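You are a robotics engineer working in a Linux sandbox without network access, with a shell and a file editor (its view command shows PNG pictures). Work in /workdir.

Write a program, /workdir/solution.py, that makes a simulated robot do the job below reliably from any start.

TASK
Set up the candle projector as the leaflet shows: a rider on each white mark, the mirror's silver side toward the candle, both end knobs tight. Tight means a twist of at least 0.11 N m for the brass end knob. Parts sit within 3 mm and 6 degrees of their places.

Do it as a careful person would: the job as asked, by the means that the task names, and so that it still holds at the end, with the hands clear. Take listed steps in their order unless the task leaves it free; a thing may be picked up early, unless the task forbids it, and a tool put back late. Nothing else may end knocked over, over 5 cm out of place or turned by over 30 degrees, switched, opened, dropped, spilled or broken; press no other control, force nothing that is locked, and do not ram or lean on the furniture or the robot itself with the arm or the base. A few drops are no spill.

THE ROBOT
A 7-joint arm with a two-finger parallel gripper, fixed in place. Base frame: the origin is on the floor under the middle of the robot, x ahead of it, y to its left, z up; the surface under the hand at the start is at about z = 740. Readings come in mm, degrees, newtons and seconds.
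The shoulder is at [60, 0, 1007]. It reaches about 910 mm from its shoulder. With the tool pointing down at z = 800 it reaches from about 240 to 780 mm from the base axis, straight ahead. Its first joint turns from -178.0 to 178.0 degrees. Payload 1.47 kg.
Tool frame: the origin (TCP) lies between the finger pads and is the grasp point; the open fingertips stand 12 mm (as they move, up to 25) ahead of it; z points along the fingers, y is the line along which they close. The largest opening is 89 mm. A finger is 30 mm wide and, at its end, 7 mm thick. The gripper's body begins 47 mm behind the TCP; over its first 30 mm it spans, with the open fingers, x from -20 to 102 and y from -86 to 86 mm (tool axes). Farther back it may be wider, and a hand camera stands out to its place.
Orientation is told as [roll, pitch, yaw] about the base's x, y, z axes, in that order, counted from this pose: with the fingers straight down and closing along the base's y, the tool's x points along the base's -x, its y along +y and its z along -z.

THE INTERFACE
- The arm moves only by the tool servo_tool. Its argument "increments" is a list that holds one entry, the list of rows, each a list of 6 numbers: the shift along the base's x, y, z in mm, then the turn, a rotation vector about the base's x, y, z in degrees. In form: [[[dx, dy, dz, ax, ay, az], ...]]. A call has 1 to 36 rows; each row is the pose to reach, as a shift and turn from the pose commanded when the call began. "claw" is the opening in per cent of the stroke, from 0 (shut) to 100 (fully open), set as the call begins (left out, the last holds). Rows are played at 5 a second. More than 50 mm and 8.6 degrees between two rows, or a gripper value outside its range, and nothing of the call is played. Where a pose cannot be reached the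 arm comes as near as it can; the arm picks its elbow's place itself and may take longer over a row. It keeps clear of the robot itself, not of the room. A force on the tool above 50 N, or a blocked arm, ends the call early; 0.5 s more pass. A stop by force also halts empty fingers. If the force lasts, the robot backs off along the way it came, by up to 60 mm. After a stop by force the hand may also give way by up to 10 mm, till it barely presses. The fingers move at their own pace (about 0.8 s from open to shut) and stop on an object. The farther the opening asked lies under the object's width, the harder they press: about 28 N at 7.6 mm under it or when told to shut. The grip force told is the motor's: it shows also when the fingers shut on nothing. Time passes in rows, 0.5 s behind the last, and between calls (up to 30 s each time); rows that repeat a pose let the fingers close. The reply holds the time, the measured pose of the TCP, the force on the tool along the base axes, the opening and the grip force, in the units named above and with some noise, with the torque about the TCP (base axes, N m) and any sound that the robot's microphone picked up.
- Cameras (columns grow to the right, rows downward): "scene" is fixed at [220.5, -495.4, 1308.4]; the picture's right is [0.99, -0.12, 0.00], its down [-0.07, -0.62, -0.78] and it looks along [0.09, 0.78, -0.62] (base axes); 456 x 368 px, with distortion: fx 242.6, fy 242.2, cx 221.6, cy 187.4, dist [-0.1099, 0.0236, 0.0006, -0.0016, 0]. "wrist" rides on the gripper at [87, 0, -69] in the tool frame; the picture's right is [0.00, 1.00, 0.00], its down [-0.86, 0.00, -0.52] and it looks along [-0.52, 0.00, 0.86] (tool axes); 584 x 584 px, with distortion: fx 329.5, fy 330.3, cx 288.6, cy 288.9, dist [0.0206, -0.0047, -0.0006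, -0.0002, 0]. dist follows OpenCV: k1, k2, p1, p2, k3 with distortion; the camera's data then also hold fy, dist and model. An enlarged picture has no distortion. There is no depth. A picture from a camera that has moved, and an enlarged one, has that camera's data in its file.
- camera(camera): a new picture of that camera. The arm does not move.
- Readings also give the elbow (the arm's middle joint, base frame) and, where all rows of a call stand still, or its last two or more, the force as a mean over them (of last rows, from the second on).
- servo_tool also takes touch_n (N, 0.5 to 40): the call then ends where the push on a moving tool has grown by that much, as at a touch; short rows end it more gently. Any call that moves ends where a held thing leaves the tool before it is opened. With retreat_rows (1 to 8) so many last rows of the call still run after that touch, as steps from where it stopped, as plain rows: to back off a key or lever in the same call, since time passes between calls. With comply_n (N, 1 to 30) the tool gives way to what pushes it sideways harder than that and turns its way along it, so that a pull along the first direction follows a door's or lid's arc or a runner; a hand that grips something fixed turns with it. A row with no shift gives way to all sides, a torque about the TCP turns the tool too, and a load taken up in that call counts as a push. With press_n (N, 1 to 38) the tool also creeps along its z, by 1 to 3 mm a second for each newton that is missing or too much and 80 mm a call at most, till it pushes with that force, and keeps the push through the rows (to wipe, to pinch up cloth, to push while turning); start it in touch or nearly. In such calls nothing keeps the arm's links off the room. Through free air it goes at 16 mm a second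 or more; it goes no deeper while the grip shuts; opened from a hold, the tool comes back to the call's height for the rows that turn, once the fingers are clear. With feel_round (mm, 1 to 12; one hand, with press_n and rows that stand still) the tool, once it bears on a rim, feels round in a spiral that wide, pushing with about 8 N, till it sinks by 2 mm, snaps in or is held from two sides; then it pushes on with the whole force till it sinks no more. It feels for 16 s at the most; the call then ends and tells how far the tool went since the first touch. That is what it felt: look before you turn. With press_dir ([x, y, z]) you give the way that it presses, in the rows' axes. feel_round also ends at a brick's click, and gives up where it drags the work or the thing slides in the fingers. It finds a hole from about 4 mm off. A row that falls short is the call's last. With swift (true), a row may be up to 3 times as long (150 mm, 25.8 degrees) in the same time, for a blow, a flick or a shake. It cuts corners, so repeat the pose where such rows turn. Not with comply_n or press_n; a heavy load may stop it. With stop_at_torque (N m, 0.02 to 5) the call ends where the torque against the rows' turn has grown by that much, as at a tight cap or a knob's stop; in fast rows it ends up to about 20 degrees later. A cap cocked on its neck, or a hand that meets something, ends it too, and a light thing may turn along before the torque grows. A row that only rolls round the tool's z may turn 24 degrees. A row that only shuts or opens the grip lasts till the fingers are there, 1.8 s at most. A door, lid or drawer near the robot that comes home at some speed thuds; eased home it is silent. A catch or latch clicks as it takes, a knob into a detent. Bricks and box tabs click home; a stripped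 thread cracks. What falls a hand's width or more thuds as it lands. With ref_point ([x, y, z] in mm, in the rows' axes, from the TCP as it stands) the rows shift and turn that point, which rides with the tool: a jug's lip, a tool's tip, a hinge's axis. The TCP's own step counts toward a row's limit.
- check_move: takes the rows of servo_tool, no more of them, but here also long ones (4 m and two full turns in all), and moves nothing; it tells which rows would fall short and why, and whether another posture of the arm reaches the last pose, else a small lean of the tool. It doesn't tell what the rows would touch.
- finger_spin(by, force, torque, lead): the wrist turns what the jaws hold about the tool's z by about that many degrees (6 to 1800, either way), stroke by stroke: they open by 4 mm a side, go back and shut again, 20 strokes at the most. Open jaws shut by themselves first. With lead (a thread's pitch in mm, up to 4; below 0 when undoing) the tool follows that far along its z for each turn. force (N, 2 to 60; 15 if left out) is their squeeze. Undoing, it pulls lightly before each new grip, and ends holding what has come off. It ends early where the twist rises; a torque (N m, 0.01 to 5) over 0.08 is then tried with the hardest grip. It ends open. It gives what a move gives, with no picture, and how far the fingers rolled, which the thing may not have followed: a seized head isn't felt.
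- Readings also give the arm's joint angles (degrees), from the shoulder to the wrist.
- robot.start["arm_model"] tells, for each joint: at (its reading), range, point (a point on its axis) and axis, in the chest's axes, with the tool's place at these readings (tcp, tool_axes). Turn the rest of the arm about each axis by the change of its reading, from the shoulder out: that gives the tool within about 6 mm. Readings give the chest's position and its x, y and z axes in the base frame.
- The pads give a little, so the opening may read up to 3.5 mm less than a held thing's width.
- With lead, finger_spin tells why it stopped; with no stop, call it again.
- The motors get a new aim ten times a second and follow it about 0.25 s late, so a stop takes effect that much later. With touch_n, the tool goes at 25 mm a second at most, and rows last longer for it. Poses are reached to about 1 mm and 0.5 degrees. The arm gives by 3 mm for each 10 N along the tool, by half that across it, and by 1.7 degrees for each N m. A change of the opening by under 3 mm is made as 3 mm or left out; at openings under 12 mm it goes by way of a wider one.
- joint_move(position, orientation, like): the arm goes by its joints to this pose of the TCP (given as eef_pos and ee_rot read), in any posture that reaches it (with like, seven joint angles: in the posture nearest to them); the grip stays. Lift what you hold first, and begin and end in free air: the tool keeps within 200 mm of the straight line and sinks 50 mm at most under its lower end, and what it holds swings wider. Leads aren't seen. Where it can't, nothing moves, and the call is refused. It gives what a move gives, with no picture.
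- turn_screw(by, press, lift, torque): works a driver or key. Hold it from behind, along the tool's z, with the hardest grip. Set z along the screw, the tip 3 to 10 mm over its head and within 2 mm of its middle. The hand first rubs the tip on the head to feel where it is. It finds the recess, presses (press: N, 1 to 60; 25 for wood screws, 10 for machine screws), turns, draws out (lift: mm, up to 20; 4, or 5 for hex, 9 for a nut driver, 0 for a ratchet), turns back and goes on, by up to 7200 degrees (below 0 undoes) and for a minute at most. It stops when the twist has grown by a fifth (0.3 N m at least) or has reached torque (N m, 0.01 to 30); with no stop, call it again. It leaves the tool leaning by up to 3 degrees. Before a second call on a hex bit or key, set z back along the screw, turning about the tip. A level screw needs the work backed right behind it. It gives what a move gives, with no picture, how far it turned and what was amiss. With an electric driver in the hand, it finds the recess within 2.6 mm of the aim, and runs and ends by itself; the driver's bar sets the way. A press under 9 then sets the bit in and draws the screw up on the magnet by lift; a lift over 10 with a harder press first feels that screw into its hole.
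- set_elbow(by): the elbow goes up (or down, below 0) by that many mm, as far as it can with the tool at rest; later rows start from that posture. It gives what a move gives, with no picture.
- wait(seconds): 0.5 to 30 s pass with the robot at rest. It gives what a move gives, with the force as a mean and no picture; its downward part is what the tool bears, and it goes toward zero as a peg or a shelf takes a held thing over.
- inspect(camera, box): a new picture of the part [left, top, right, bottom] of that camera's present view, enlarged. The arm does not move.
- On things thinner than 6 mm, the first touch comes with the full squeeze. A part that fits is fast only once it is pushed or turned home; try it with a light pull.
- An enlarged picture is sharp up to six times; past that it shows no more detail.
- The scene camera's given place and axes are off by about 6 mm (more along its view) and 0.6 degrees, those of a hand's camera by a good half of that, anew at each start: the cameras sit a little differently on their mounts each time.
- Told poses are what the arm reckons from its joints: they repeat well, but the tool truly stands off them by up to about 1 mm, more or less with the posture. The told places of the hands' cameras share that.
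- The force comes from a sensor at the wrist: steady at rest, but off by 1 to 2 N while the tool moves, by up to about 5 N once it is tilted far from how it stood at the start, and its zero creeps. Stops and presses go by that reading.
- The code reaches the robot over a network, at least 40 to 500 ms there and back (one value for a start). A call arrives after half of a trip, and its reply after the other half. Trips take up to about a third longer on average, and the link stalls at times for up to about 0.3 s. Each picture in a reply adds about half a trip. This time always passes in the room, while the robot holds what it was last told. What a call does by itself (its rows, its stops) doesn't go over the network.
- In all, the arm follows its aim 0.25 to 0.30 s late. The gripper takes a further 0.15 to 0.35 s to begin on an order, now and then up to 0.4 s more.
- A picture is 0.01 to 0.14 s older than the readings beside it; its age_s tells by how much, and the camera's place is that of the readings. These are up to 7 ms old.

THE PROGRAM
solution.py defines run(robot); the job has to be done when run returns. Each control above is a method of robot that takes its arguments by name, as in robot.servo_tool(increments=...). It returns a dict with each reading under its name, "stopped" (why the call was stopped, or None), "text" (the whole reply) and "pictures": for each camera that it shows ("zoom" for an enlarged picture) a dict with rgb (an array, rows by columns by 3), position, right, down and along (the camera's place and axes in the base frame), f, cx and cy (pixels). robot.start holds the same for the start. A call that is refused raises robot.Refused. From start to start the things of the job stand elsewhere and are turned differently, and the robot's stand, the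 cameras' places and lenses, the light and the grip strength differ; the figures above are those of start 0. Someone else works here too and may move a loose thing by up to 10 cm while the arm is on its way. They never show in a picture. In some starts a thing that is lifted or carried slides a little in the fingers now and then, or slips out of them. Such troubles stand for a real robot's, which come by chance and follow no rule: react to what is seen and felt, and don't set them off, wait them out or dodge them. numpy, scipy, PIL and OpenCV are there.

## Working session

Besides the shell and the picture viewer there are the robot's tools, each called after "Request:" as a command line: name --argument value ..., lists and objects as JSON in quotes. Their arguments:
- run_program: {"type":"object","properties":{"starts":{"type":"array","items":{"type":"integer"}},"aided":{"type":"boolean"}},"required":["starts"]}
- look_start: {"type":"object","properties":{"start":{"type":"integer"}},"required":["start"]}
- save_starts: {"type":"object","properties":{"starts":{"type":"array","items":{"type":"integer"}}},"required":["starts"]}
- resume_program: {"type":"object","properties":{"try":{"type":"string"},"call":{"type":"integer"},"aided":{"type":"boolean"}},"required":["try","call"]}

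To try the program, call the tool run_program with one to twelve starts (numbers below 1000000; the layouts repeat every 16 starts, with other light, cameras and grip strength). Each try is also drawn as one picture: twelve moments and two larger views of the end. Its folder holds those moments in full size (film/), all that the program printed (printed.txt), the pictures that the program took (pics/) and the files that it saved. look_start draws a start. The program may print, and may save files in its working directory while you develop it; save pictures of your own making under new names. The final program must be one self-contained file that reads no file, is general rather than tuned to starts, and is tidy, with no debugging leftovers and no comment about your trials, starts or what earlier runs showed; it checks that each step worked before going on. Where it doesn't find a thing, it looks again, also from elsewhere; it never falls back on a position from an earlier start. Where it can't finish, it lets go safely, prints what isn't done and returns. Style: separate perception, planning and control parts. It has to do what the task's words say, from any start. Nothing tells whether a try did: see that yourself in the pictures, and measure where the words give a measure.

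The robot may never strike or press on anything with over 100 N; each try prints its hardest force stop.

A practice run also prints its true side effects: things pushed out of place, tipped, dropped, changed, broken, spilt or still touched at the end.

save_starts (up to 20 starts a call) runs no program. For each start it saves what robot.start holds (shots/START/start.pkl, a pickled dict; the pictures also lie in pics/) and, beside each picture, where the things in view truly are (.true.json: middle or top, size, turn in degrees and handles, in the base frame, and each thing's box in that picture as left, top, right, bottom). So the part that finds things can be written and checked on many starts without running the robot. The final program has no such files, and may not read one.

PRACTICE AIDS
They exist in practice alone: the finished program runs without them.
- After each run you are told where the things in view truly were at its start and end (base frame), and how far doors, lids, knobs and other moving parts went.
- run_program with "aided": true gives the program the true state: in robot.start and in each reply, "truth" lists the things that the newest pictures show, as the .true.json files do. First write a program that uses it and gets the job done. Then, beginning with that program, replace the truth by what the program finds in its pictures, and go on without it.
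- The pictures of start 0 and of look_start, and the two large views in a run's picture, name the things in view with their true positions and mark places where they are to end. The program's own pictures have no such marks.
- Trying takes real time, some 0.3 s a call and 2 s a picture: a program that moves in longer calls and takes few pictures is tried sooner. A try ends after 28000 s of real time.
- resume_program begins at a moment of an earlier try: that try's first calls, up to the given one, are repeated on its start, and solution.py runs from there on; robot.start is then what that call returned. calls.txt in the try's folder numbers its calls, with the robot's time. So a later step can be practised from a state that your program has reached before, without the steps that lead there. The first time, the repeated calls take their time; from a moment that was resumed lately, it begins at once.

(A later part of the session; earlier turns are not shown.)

View /workdir/tmp/m.png

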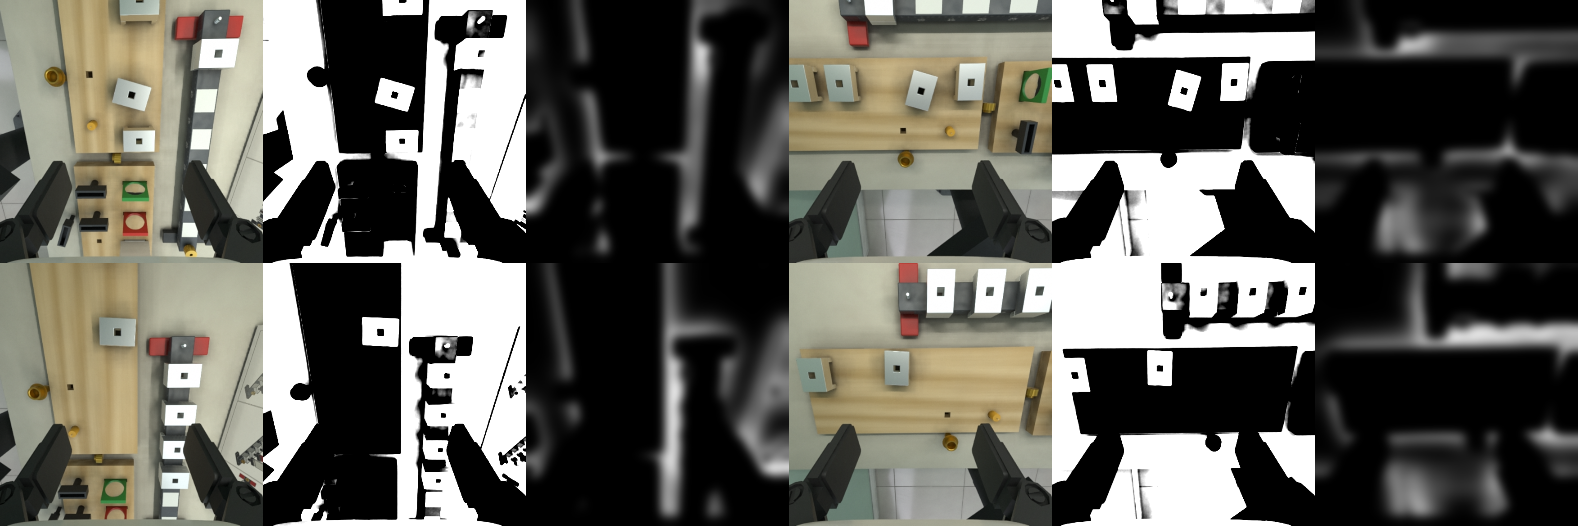

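```bash
cd /workdir && ls && wc -l src/*.py && cat build.sh && cat src/a_geometry.py src/b_models.py
```

```text
__pycache__
build.sh
data
dev
mont.py
pics
runs
shots
solution.py
src
start0
tmp
xlib.py
  240 src/a_geometry.py
  470 src/b_models.py
  448 src/c_perception.py
  248 src/d_planning.py
  316 src/e_control.py
  249 src/f_job.py
 1971 total
#!/bin/bash
# usage: build.sh [extra files]  -> solution.py
cd /workdir; cat src/[a-z]_*.py "$@" > solution.py; cp solution.py dev/sol.py; python3 -m py_compile solution.py
"""Sets up the candle projector as its leaflet shows.

The file has six parts: geometry, models, perception, planning, control and the job itself.
Lengths are in mm, angles in degrees, poses are 4 x 4 matrices in the robot's base frame.
"""
from dataclasses import dataclass, field
from functools import cache, cached_property
from itertools import product

import cv2
import numpy as np
from scipy.spatial.transform import Rotation


# ======================================================================================
# Geometry
# ======================================================================================

X, Y, Z = np.eye(3)
TOOL_DOWN = np.diag([-1.0, 1.0, -1.0])


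class Trouble(Exception):
    """A step did not work out."""


def rot(vector):
    vector = np.array(vector, float)
    return Rotation.from_rotvec(vector.reshape(-1, 3), degrees=True).as_matrix().reshape(*vector.shape, 3)


def rot_vector(R):
    return Rotation.from_matrix(np.array(R).reshape(-1, 3, 3)).as_rotvec(degrees=True).reshape(np.shape(R)[:-1])


def pose(position=(0, 0, 0), R=np.eye(3)):
    position, R = np.asarray(position, float), np.asarray(R, float)
    T = np.zeros(np.broadcast_shapes(position.shape[:-1], R.shape[:-2]) + (4, 4))
    T[..., :3, :3], T[..., :3, 3], T[..., 3, 3] = R, position, 1
    return T


def turned(vector):
    return pose(R=rot(vector))


def twist(x):
    return pose(x[:3], rot(x[3:6]))


def untwist(T):
    return np.concatenate([T[..., :3, 3], rot_vector(T[..., :3, :3])], axis=-1)


def inv(T):
    return np.linalg.inv(T)


def apply(T, points):
    return np.asarray(points) @ T[:3, :3].T + T[:3, 3]


def shifted(T, shift):
    return pose(shift) @ T


def turned_about(T, point, vector):
    return pose(point) @ turned(vector) @ pose(-np.asarray(point)) @ T


def norm(v):
    return np.linalg.norm(v, axis=-1)


def unit(v):
    return v / np.maximum(norm(v), 1e-9)[..., None]


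def bearing(v):
    return np.degrees(np.arctan2(v[..., 1], v[..., 0]))


def wrapped(angle):
    return (angle + 180) % 360 - 180


def angle_between(a, b):
    return np.degrees(np.arccos(np.clip(np.sum(unit(a) * unit(b), axis=-1), -1, 1)))


def difference(A, B):
    """Shift and rotation vector, along the base's axes, that lead from pose A to pose B."""
    turn = rot_vector(B[..., :3, :3] @ np.swapaxes(A[..., :3, :3], -1, -2))
    return np.concatenate([B[..., :3, 3] - A[..., :3, 3], turn], axis=-1)


def line(A, B, step=40.0, turn_step=7.5):
    """Evenly spaced poses after A, up to and including B."""
    d = difference(A, B)
    n = int(np.ceil(max(norm(d[:3]) / step, norm(d[3:]) / turn_step, 1)))
    share = np.arange(1, n + 1)[:, None] / n
    return pose(A[:3, 3] + share * d[:3], rot(share * d[3:]) @ A[:3, :3])


def grid(*axes):
    return np.array(list(product(*axes)), float)


def steps(reach, step):
    n = int(reach / step + 1e-6)
    return np.arange(-n, n + 1) * float(step)


@dataclass
class Boxes:
    """Oriented boxes: the poses of their middles and their half sizes."""
    poses: np.ndarray = field(default_factory=lambda: np.zeros((0, 4, 4)))
    halves: np.ndarray = field(default_factory=lambda: np.zeros((0, 3)))

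    @staticmethod
    def spanning(*spans):
        spans = np.sort(np.array(spans, float), axis=2)
        return Boxes(pose(spans.mean(2)), (spans[..., 1] - spans[..., 0]) / 2)

    def __add__(self, other):
        return Boxes(np.concatenate([self.poses, other.poses]), np.concatenate([self.halves, other.halves]))

    def at(self, T):
        return Boxes(T @ self.poses, self.halves)

    def corners(self):
        offsets = grid(*[(-1, 1)] * 3)[None] * self.halves[:, None]
        return (offsets @ np.swapaxes(self.poses[:, :3, :3], 1, 2) + self.poses[:, None, :3, 3]).reshape(-1, 3)

    def distances(self, points):
        """For each box and point, how far the point lies outside the box (below 0: inside)."""
        return (abs((points - self.poses[:, None, :3, 3]) @ self.poses[:, :3, :3]) - self.halves[:, None]).max(2)

    def hold(self, points, grow=0.0):
        return (self.distances(points) < grow).any(0)

    def near(self, point, distance):
        keep = self.distances(point[None])[:, 0] < distance
        return Boxes(self.poses[keep], self.halves[keep])

    def hide(self, eye, points, grow=0.0):
        """Tells for each point whether a box lies between it and the eye."""
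        R, middle = self.poses[:, :3, :3], self.poses[:, None, :3, 3]
        start, ray = (points - middle) @ R, (eye - points) @ R + 1e-9
        size = self.halves[:, None] + grow
        a, b = (-size - start) / ray, (size - start) / ray
        return (np.maximum(np.minimum(a, b).max(2), 0) < np.minimum(np.maximum(a, b).min(2), 1)).any(0)

    def gaps(self, placings, others, far=30.0):
        """For each placing of these boxes, their least separation from the others (below 0: overlap)."""
        mine = placings[:, None] @ self.poses
        result = np.full(len(placings), far)
        extent = np.einsum('nkij,kj->nki', abs(mine[..., :3, :3]), self.halves)
        for T, b in zip(others.poses, others.halves):
            apart = abs(mine[..., :3, 3] - T[:3, 3]) - extent - abs(T[:3, :3]) @ b
            n, k = np.nonzero(apart.max(2) < far)
            if len(n):
                np.minimum.at(result, n, separation(inv(T) @ mine[n, k], self.halves[k], b))
        return result


def separation(T, a, b):
    """Widest gap along any separating axis between boxes a, placed at T, and an axis-aligned box b."""
    own = np.swapaxes(T[:, :3, :3], 1, 2)
    mixed = np.cross(own[:, :, None], np.eye(3)).reshape(-1, 9, 3)
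    axes = np.concatenate([own, np.broadcast_to(np.eye(3), own.shape), mixed], axis=1)
    usable = norm(axes) > 0.05
    axes = unit(axes)
    reach = np.einsum('nij,nj->ni', abs(axes @ T[:, :3, :3]), a) + abs(axes) @ b
    return np.where(usable, abs(np.einsum('nij,nj->ni', axes, T[:, :3, 3])) - reach, -1e9).max(1)


class Kinematics:
    """The arm's chain of joints, solved for postures with the elbow up."""
    WRIST_GUESSES = ((0, 60), (80, 70), (-80, 70), (0, -30))
    LOW = np.array([-160, -100, -175, 41, -140, -80, -162])
    HIGH = np.array([160, 100, 175, 172, 140, 150, 162])

    def __init__(self, start):
        model = start['arm_model']
        chest = pose(start['chest position'], np.array(start['chest axes']).T)
        self.rest = np.array(model['at'])
        self.points = apply(chest, model['point'])
        self.axes = unit(np.array(model['axis']) @ chest[:3, :3].T)
        self.tool = chest @ pose(model['tcp'], rot(rot_vector(np.array(model['tool_axes']).T)))
        self.shoulder = self.points[0]

    def forward(self, joints):
        """Tool poses, and a point on and the direction of each joint's axis."""
        T, points, axes = pose(np.zeros((len(joints), 3))), [], []
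        for point, axis, angles in zip(self.points, self.axes, (joints - self.rest).T):
            points.append(T[:, :3, :3] @ point + T[:, :3, 3])
            axes.append(T[:, :3, :3] @ axis)
            R = rot(np.outer(angles, axis))
            T = T @ pose(point - R @ point, R)
        return T @ self.tool, np.stack(points, 1), np.stack(axes, 1)

    def follow(self, targets, joints, rounds=14):
        """Postures for the targets near the given ones, and whether each is within the joints' comfort."""
        joints = np.array(np.broadcast_to(joints, (len(targets), 7)), float)
        joints[:, 2] = 0
        weights = np.array([1, 1, 1, 4, 4, 4.0])
        for _ in range(rounds):
            T, points, axes = self.forward(joints)
            error = difference(T, targets) * weights
            J = np.concatenate([np.radians(np.cross(axes, T[:, None, :3, 3] - points)), axes], axis=2) * weights
            J[:, 2] = 0
            step = np.linalg.solve(J @ np.swapaxes(J, 1, 2) + 0.01 * np.eye(7), J @ error[..., None])[..., 0]
            joints += step * np.minimum(1, 30 / (abs(step).max(1, keepdims=True) + 1e-9))
            joints[:, 3] = np.clip(joints[:, 3], 30, 180)
        reached = norm(difference(self.forward(joints)[0], targets) * weights) < 1
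        return joints, reached & (joints >= self.LOW).all(1) & (joints <= self.HIGH).all(1)

    def solve(self, targets):
        """The easiest posture for each target and its strain, which is infinite where there is none."""
        best, strain = np.zeros((len(targets), 7)), np.full(len(targets), np.inf)
        facing = bearing(targets[:, :3, 3] - self.shoulder)
        for roll, bend in self.WRIST_GUESSES:
            todo = np.nonzero(np.isinf(strain) | (abs(best[:, 4]) > 90))[0]
            if not len(todo):
                break
            joints = np.tile([0, 10.0, 0, 110, roll, bend, 0], (len(todo), 1))
            joints[:, 0] = facing[todo]
            T, _, axes = self.forward(joints)
            joints[:, 6] = np.sum(difference(T, targets[todo])[:, 3:] * axes[:, 6], axis=1)
            joints, _ = self.follow(targets[todo], joints)
            joints, good = self.follow(targets[todo], wrapped(joints), rounds=2)
            found = np.where(good, self.strain(joints), np.inf)
            better = found < strain[todo]
            best[todo[better]], strain[todo[better]] = joints[better], found[better]
        return best, strain

    def strain(self, joints):
        room = np.minimum(joints - self.LOW, self.HIGH - joints)
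        return (np.clip(1 - room / 20, 0, 1) ** 2).sum(-1) + (joints[..., 4] / 120) ** 2


# ======================================================================================
# Models of the kit and of the hand
# ======================================================================================
# A part's frame has its origin under its foot, z up, and x along the rail once it is fitted.

class Shape:
    """A rigid thing made of boxes and upright cylinders, with points sampled on its edges and faces."""

    def __init__(self, spacing=2.5):
        self.spacing = spacing
        self.boxes, self.cylinders, self.edge_rows, self.face_rows = Boxes(), [], [], []

    def add_edge(self, points, tangents, normal_a, normal_b, rounding=0.0, shade=0.0):
        """shade is +1 or -1 for a marking that is brighter or darker on the left of its tangent."""
        columns = [np.broadcast_to(c, np.shape(points)) for c in (points, tangents, normal_a, normal_b)]
        self.edge_rows.append(np.hstack(columns + [np.tile([rounding, shade], (len(points), 1))]))

    def add_segment(self, a, b, *look):
        n = max(int(norm(b - a) / self.spacing), 2)
        self.add_edge(a + np.outer((np.arange(n) + 1) / (n + 1), b - a), unit(b - a), *look)

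    def add_face(self, points, normals, painted=True):
        self.face_rows.append(np.hstack([points, np.broadcast_to(normals, points.shape),
                                         np.full((len(points), 1), painted)]))

    def box(self, half_x, half_y, bottom, top, rounding=0.5, x=0.0, y=0.0):
        middle, half = np.array([x, y, (bottom + top) / 2]), np.array([half_x, half_y, (top - bottom) / 2])
        self.boxes += Boxes(pose([middle]), half[None])
        for k in range(3):
            u, v, w = np.roll(np.eye(3), -k, axis=0)
            for a, b in product((-1, 1), repeat=2):
                centre = middle + (a * v + b * w) * half
                self.add_segment(centre - u * half, centre + u * half, a * v, b * w, rounding)
            spread = grid(*[np.linspace(-1, 1, int(d @ half / self.spacing) + 4)[1:-1] for d in (v, w)])
            for a in (-1, 1):
                self.add_face(middle + (a * u + spread @ [v, w]) * half, a * u)
        return self

    def circle(self, radius):
        n = max(int(2 * np.pi * radius / self.spacing * 1.5), 12)
        return rot(np.outer(np.arange(n) * 360 / n, Z)) @ X

    def cylinder(self, radius, bottom, top, rounding=0.2, x=0.0):
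        self.cylinders.append((x * X, radius, bottom, top))
        out = self.circle(radius)
        for height, up in ((bottom, -Z), (top, Z)):
            self.add_edge(x * X + radius * out + height * Z, np.cross(Z, out), up, out, rounding)
            self.add_face(x * X + max(radius - 1.5, 0) * out[::2] + height * Z, up)
        for height in np.arange(bottom + 2, top - 1, 2 * self.spacing):
            self.add_face(x * X + radius * out[::2] + height * Z, out[::2])
        return self

    def rectangle(self, half_x, half_y, height, shade, x=0.0, y=0.0):
        corners = np.array([(x + a * half_x, y + b * half_y, height) for a, b in ((-1, -1), (1, -1), (1, 1), (-1, 1))])
        for a, b in zip(corners, np.roll(corners, -1, axis=0)):
            self.add_segment(a, b, Z, Z, 0.0, shade)
        return self

    def ring(self, radius, centre, normal):
        """The rim of a round hole or window."""
        out = self.circle(radius) @ (np.eye(3) if normal[2] else np.array([Y, Z, X]))
        self.add_edge(centre + radius * out, np.cross(normal, out), normal, normal)
        self.face_rows = [rows[(rows[:, 3:6] @ normal < 0.9) | (norm(rows[:, :3] - centre) > radius + 0.4)]
                          for rows in self.face_rows]
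        return self

    def window(self, side):
        """The round pane in a frame's side, which does not have the frame's colour."""
        centre = np.array([4 * side, 0, 40.5])
        self.ring(20, centre, side * X).add_face(centre + grid((0,), steps(9, 3), steps(9, 3)), side * X, False)
        return self

    @cached_property
    def edges(self):
        """Edge samples, less those where two pieces of the shape meet."""
        rows = np.vstack(self.edge_rows)
        return rows[~self.contains(rows[:, :3] + 0.3 * rows[:, 6:9]) & ~self.contains(rows[:, :3] + 0.3 * rows[:, 9:12])
                    | self.contains(rows[:, :3] + 0.3 * (rows[:, 6:9] + rows[:, 9:12]))]

    @cached_property
    def faces(self):
        return np.random.default_rng(0).permutation(np.vstack(self.face_rows))

    @cached_property
    def bulk(self):
        """Boxes that enclose the shape."""
        spans = [((c[0] - r, c[0] + r), (-r, r), (bottom, top)) for c, r, bottom, top in self.cylinders]
        return self.boxes + Boxes.spanning(*spans) if spans else self.boxes

    @cached_property
    def middle(self):
        return (self.edges[:, :3].min(0) + self.edges[:, :3].max(0)) / 2

    @cached_property
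    def radius(self):
        return norm(self.edges[:, :3] - self.middle).max()

    def contains(self, points):
        inside = (abs(points - self.boxes.poses[:, None, :3, 3]) < self.boxes.halves[:, None] + 0.01).all(2).any(0)
        for centre, radius, bottom, top in self.cylinders:
< truncated lines 367-383 >
..., a, b, (rounding, shade) = *np.split(rows[:, :12], 4, axis=1), rows[:, 12:].T
        sight = unit(eye - points)
        facing_a, facing_b = np.sum(a * sight, 1), np.sum(b * sight, 1)
        across = unit(np.cross(tangents, sight))
        outward = across * (np.sign(np.sum(across * (a + b), 1)) * (np.minimum(facing_a, facing_b) < 0.04))[:, None]
        points = points + rounding[:, None] * (np.where(outward.any(1)[:, None], outward, unit(a + b)) - a - b)
        rows = [np.hstack([points, tangents, outward, shade[:, None]])[np.maximum(facing_a, facing_b) > 0.15]]
        for centre, radius, bottom, top in self.cylinders:
            flat = (eye - centre)[:2]
            if norm(flat) > 1.5 * radius and top - bottom > 4:
                heights = np.linspace(bottom + 1.5, top - 1.5, int(1.5 * (top - bottom) / self.spacing / stride))
                for side in (-1, 1):
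                    out = rot(Z * (bearing(flat) + side * np.degrees(np.arccos(radius / norm(flat))))) @ X
                    rows.append(np.hstack([centre + radius * out + np.outer(heights, Z),
                                           np.tile([*Z, *out, 0], (len(heights), 1))]))
        rows = np.vstack(rows)
        rows = rows[~self.hides(eye, rows[:, :3])]
        beyond = rows[:, :3] + 1.2 * rows[:, 6:9]
        rows[self.hides(eye, beyond + 0.5 * (beyond - eye), 0.0), 6:9] = 0
        return rows[:, :3], rows[:, 3:6], rows[:, 9], rows[:, 6:9]

    def surface(self, eye, stride=1):
        """Face points seen from the eye, their normals, and which of them have the thing's colour."""
        rows = self.faces[::stride]
        rows = rows[np.sum(rows[:, 3:6] * unit(eye - rows[:, :3]), 1) > 0.3]
        rows = rows[~self.hides(eye, rows[:, :3])]
        return rows[:, :3], rows[:, 3:6], rows[:, 6] > 0


RAIL_TOP, STUD_TOP, STUD_X = 34.0, 45.0, 229.0
MARKS_X = (np.arange(6) - 2.5) * 72.0
TRAY_TOP = 24.0


def with_marks(shape):
    for x in MARKS_X:
        shape.rectangle(20.1, 17.6, RAIL_TOP, 1, x=x)
    return shape


def rail_shape():
    """The red foot lies toward -x."""
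    shape = with_marks(Shape(5.0).box(245, 20, 14, RAIL_TOP, 1.0))
    for x in (-STUD_X, STUD_X):
        shape.box(16, 55, 0, 14, 1.5, x=x).cylinder(2.9, RAIL_TOP, STUD_TOP, 0.8, x=x)
    return shape


def rider_shape():
    shape = Shape().box(20, 28, 12, 32).rectangle(5.7, 5.7, 32, -1)
    return shape.box(20, 3.75, 0, 12, y=24.25).box(20, 3.75, 0, 12, y=-24.25)


def peg_shape():
    return Shape().box(3.5, 3.5, 0, 1.5, 0.1).box(5, 5, 1.5, 16, 0.1)


def holder_shape():
    return peg_shape().cylinder(8, 16, 36).box(9, 29, 36, 53).rectangle(4.3, 25.5, 53, -1)


def cup_shape():
    return peg_shape().cylinder(8, 16, 39).cylinder(16, 39, 40).cylinder(11.5, 40, 52).ring(9.2, 52 * Z, Z)


def knob_shape():
    return Shape().cylinder(12.85, 5, 18).cylinder(7, 0, 5).ring(3.7, 18 * Z, Z).ring(3.7, 0 * Z, -Z)


def candle_shape():
    shape = Shape().cylinder(7.9, 0, 36.2, 2.2).cylinder(0.7, 36.2, 42, 0.0)
    shape.face_rows = shape.face_rows[:-3]
    return shape


def mirror_shape():
    """The silver side is the +x side."""
    return Shape().box(4, 25, 0, 68, 0.8).window(1)


def frame_shape():
    return mirror_shape().window(-1)


def screen_shape():
    return Shape().box(3, 34, 18, 76, 0.8).box(4, 25, 0, 18, 0.8)


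@dataclass(frozen=True)
class Paint:
    """A range of hue, saturation and brightness, counted against the rail's white marks.
    A finish that mirrors its surroundings shows its own colour only where it faces up."""
    hue: float
    hue_reach: float
    saturation: tuple
    brightness: tuple = (0.15, 9)
    mirrors: bool = False

    def share(self, hsv):
        hue, saturation, brightness = np.moveaxis(hsv, -1, 0)
        inside = np.minimum.reduce([(self.hue_reach - abs(wrapped(hue - self.hue))) / 4,
                                    (saturation - self.saturation[0]) / 0.08, (self.saturation[1] - saturation) / 0.08,
                                    (brightness - self.brightness[0]) / 0.1, (self.brightness[1] - brightness) / 0.1])
        return np.clip(inside + 0.5, 0, 1).astype(np.float32)


WOOD = Paint(36, 9, (0.2, 0.5))
BRASS = Paint(42, 12, (0.48, 2))
WHITE = Paint(0, 360, (-1, 0.22), (0.45, 9))
ALUMINIUM = Paint(0, 360, (-1, 0.2), (0.45, 9), mirrors=True)

UPRIGHT, UPSIDE_DOWN, ON_FACE, ON_BACK, ON_SIDE = (0, 0, 0), (180, 0, 0), (0, 90, 0), (0, -90, 0), (90, 0, 0)


@dataclass(frozen=True)
class Grip:
    """Two opposite faces to take a part by: their bearing from its y axis, distance, half breadth and heights."""
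    turn: float
    width: float
    half_breadth: float
    bottom: float
    top: float
    cost: float = 0.0


@dataclass(frozen=True, eq=False)
class Kind:
    """A kind of part. symmetry is the turn about its z that leaves it the same (0 if it is round),
    sunk how deep it stands in its hole in a tray, rests the turns in which it can lie still,
    and twins the half turns that leave it nearly the same."""
    name: str
    shape: Shape
    paint: Paint
    symmetry: float
    sunk: float
    rests: tuple
    grips: tuple
    twins: tuple = ()

    def resting(self, rest):
        """The pose in which it rests on the plane z = 0, with its middle above the origin."""
        R = rot(rest)
        x, y, _ = R @ self.shape.middle
        return pose((-x, -y, -(self.shape.edges[:, :3] @ R[2]).min()), R)

    def yaws(self, rest):
        period = self.symmetry if rest in (UPRIGHT, UPSIDE_DOWN) else 360
        return np.arange(0, max(period, 1), 10.0 if self.shape.radius > 25 else 15.0)

    def variants(self, T):
        """All poses that look the same as T."""
        return T @ turned(np.outer(np.arange(0, 360, self.symmetry or 15), Z))

    def nearest(self, T, like):
        """The variant of T that is turned most like another pose."""
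        variants = self.variants(T)
        return variants[norm(difference(variants, like)[:, 3:]).argmin()]


def half_turns(height, *axes):
    return tuple(turned_about(pose(), height * Z, 180 * axis) for axis in axes)


def plate(name, shape, paint, symmetry=180, grips=(Grip(0, 50, 4, 22, 68), Grip(90, 8, 25, 56, 68, 2.0))):
    rests, twins = (UPRIGHT, ON_FACE, ON_SIDE, UPSIDE_DOWN), half_turns(shape.middle[2], X)
    if symmetry > 180:
        rests, twins = rests + (ON_BACK,), half_turns(shape.middle[2], X, Y, Z)
    return Kind(name, shape, paint, symmetry, 17, rests, grips, twins)


RIDER = Kind('rider', rider_shape(), ALUMINIUM, 180, 0, (UPRIGHT, UPSIDE_DOWN, ON_FACE, ON_SIDE),
             (Grip(0, 56, 20, 6, 32), Grip(90, 40, 28, 12, 32, 0.5)))
KNOB = Kind('end knob', knob_shape(), BRASS, 0, 0, (UPRIGHT, UPSIDE_DOWN, ON_FACE), (Grip(0, 26, 0, 5, 18),),
            half_turns(9, X))
HOLDER = Kind('slotted holder', holder_shape(), Paint(0, 360, (-1, 0.6), (-1, 0.34)), 180, 16,
              (UPRIGHT, ON_FACE, UPSIDE_DOWN, (124, 0, 0)), (Grip(0, 58, 9, 36, 53), Grip(90, 18, 29, 36, 53, 0.3)))
CUP = Kind('candle holder', cup_shape(), BRASS, 90, 16, (UPRIGHT, (0, 74, 0), UPSIDE_DOWN, (0, 110, 0)),
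           (Grip(0, 23, 0, 41, 52),))
CANDLE = Kind('candle', candle_shape(), BRASS, 0, 17, (UPRIGHT, ON_FACE), (Grip(0, 16, 0, 14, 36),), half_turns(18, X))
MIRROR = plate('mirror', mirror_shape(), Paint(235, 25, (0.25, 2)), 360)
CONDENSER = plate('green condenser', frame_shape(), Paint(112, 38, (0.28, 2)))
SLIDE = plate('arrow slide', frame_shape(), Paint(51, 8, (0.5, 2)))
OBJECTIVE = plate('red objective', frame_shape(), Paint(3, 16, (0.42, 2)))
SCREEN = plate('white screen', screen_shape(), WHITE, grips=(Grip(0, 68, 3, 22, 76), Grip(90, 6, 34, 45, 76, 1.0)))

KIT = {HOLDER: 5, MIRROR: 1, CONDENSER: 1, OBJECTIVE: 1, SLIDE: 1, CUP: 1, KNOB: 2, CANDLE: 1, RIDER: 6, SCREEN: 1}
LEAFLET = ((HOLDER, MIRROR), (CUP, CANDLE), (HOLDER, CONDENSER), (HOLDER, SLIDE), (HOLDER, OBJECTIVE), (HOLDER, SCREEN))

MARKS = with_marks(Shape(5.0))
RAIL = rail_shape()
TRAYS = [Shape(8.0).box(half_length, 85, 0, TRAY_TOP) for half_length in (210, 200)]

HAND_STROKE = 88.7


def tip_depth(opening):
    """How far the fingertips stand ahead of the tool's origin."""
    return float(np.interp(opening, (26, 40, 55, 70, HAND_STROKE), (25, 24, 21.8, 18.6, 11.6)))


def finger_boxes(opening):
    tip, spans = tip_depth(opening), []
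    for side in (-1, 1):
        for half_x, inner, outer, near, far in ((15, 0, 7, 0, 41), (9.5, 0, 13, 10, 41), (14, 1, 24, 39, 56),
                                                (12, 4, 38, 49, 66), (8, 20, 50, 56, 90)):
            spans.append(((-half_x, half_x), side * (opening / 2 + np.array([inner, outer])), (tip - far, tip - near)))
    return Boxes.spanning(*spans)


PALM = Boxes.spanning(((-26, 26), (-52, 52), (-85, -47)), ((-38, 38), (-52, 52), (-160, -85)))
HAND_BACK = Boxes.spanning(((-57, -30), (-19, 19), (-123, -82)), ((70, 112), (-18, 18), (-102, -60)),
                           ((30, 80), (-10, 10), (-128, -85)), ((-48, 48), (-48, 48), (-295, -160)))


def hand_boxes(opening):
    return finger_boxes(opening) + PALM + HAND_BACK


@dataclass(eq=False)
class Part:
    """A part on the bench. Its pose is None while it is in the hand or lost; a lost one was last at its trace.
    shunned are the tool poses in which taking it failed, and sure tells that it was just seen from several sides."""
    kind: Kind
    pose: np.ndarray = None
    fitted: bool = False
    trace: np.ndarray = None
    shunned: list = field(default_factory=list)
    sure: bool = False

    @property
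    def middle(self):
        return apply(self.pose, self.kind.shape.middle)

    def lose(self, trace):
        self.pose, self.fitted, self.trace, self.shunned = None, False, trace, []


@dataclass(eq=False)
class Seat:
    """A place for a part of some kind: on the rail, or in the part of another seat. offset is the part's pose there,
    depth how far it sinks in on its way to it, and thread how much of that way it is screwed."""
    kind: Kind
    name: str
    offset: np.ndarray
    depth: float
    under: 'Seat' = None
    thread: float = 0.0
    part: Part = None
    tight: bool = False
    attempts: int = 0

    @property
    def base(self):
        return self.under.base if self.under else self

    @property
    def filled(self):
        return self.part is not None and self.part.fitted

    @property
    def done(self):
        return self.filled and (self.tight or not self.thread)


def seats_of_leaflet():
    """All seats, in the order in which they are filled."""
    knobs = [Seat(KNOB, f'the knob at the {end} foot', pose((x, 0, RAIL_TOP)), 11, thread=6.3)
             for end, x in (('red', -STUD_X), ('black', STUD_X))]
    riders = [Seat(RIDER, f'the rider on mark {n}', pose((x, 0, RAIL_TOP - 12)), 12) for n, x in enumerate(MARKS_X, 1)]
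    holders = [Seat(kind, f'the {kind.name} on mark {n}', pose(16.3 * Z), 16, rider)
               for n, ((kind, _), rider) in enumerate(zip(LEAFLET, riders), 1)]
    inserts = [Seat(kind, f'the {kind.name}', pose((40 if kind is CANDLE else 41) * Z), 12, holder)
               for (_, kind), holder in zip(LEAFLET, holders)]
    return knobs + riders + holders + inserts


@dataclass
class Scene:
    """What is known of the bench, and of the hand's camera."""
    table: float
    mount: np.ndarray
    shoulder: np.ndarray
    white: np.ndarray = None
    rail: np.ndarray = None
    trays: list = field(default_factory=list)
    parts: list = field(default_factory=list)

    @property
    def bench(self):
        """A level frame under the rail's middle, with x pointing away from the robot."""
        across = self.rail[:3, 1]
        return pose(self.rail[:3, 3], rot(Z * bearing(across * np.sign(across @ (self.rail[:3, 3] - self.shoulder)))))

    def part_boxes(self, *without):
        return sum((p.kind.shape.bulk.at(p.pose) for p in self.parts if p.pose is not None and p not in without), Boxes())

    def solids(self, *without):
        fixtures = self.trays + ([] if self.rail is None else [(RAIL, self.rail)])
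        return sum((shape.bulk.at(T) for shape, T in fixtures), self.part_boxes(*without))

    def obstacles(self, *without):
        """The solids, the table, and the room behind the rail where the leaflet leans."""
        boxes = self.solids(*without) + Boxes.spanning(((-1500, 1500), (-1500, 1500), (self.table - 50, self.table)))
        if self.rail is not None:
            boxes += Boxes.spanning(((0, 400), (-400, 400), (0, 330))).at(self.bench @ pose(70 * X, rot(25 * Y)))
        return boxes

    def region(self, centre=None, reach=0.0, cell=4.0):
        """A level grid of points around a centre, or else over the whole bench before the rail."""
        xs, ys = (np.arange(-420, 70, cell), steps(660, cell)) if centre is None else (steps(reach, cell),) * 2
        frame = self.bench if centre is None else pose((*centre[:2], self.table))
        return apply(frame, grid(xs, ys, (0,))).reshape(len(xs), len(ys), 3)

    def on_tray(self, points, margin=0.0):
        inside = np.zeros(len(points), bool)
        for shape, T in self.trays:
            inside |= (abs(apply(inv(T), points)[:, :2]) < shape.boxes.halves[0, :2] + margin).all(1)
        return inside

    def ceiling(self, path, reach=130.0):
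        """A height that clears everything near the path, things not seen included."""
        corners = self.solids().corners()
        near = norm(corners[:, None, :2] - np.reshape(path, (-1, 3))[:, :2]).min(1) < reach
        return max(self.table + 85, corners[near, 2].max(initial=0) + 15)

    def goal(self, seat):
        """The pose for a seat's part, with its x toward the black foot."""
        if seat.under is None:
            return self.rail @ seat.offset
        return seat.under.kind.nearest(seat.under.part.pose, self.rail) @ seat.offset

    def misfit(self, seat):
        """The shift and turn of a seat's part from its place, along the axes of the place."""
        goal, kind = self.goal(seat), seat.kind
        place = kind.nearest(goal, seat.part.pose)
        shift = seat.part.middle - apply(place, kind.shape.middle)
        turn = difference(place, seat.part.pose)[3:] @ goal[:3, :3] * (1, 1, kind.symmetry >= 180)
        return shift @ goal[:3, :3], turn

    def in_the_way(self, part, T):
        """The highest loose part that lies on this one, if this one is at T."""
        lifted, height = pose(np.outer((3, 12, 25), Z)) @ T, apply(T, part.kind.shape.middle)[2]
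        others = [p for p in self.parts if p is not part and p.pose is not None and not p.fitted]
        above = [p for p in others if (T is not part.pose or p.middle[2] > height + 3)
                 and part.kind.shape.bulk.gaps(lifted, p.kind.shape.bulk.at(p.pose)).min() < -2]
        return max(above, key=lambda p: p.middle[2], default=None)

    def move_rail(self, rail):
        for part in self.parts:
            if part.fitted:
                part.pose = rail @ inv(self.rail) @ part.pose
        self.rail = rail
```

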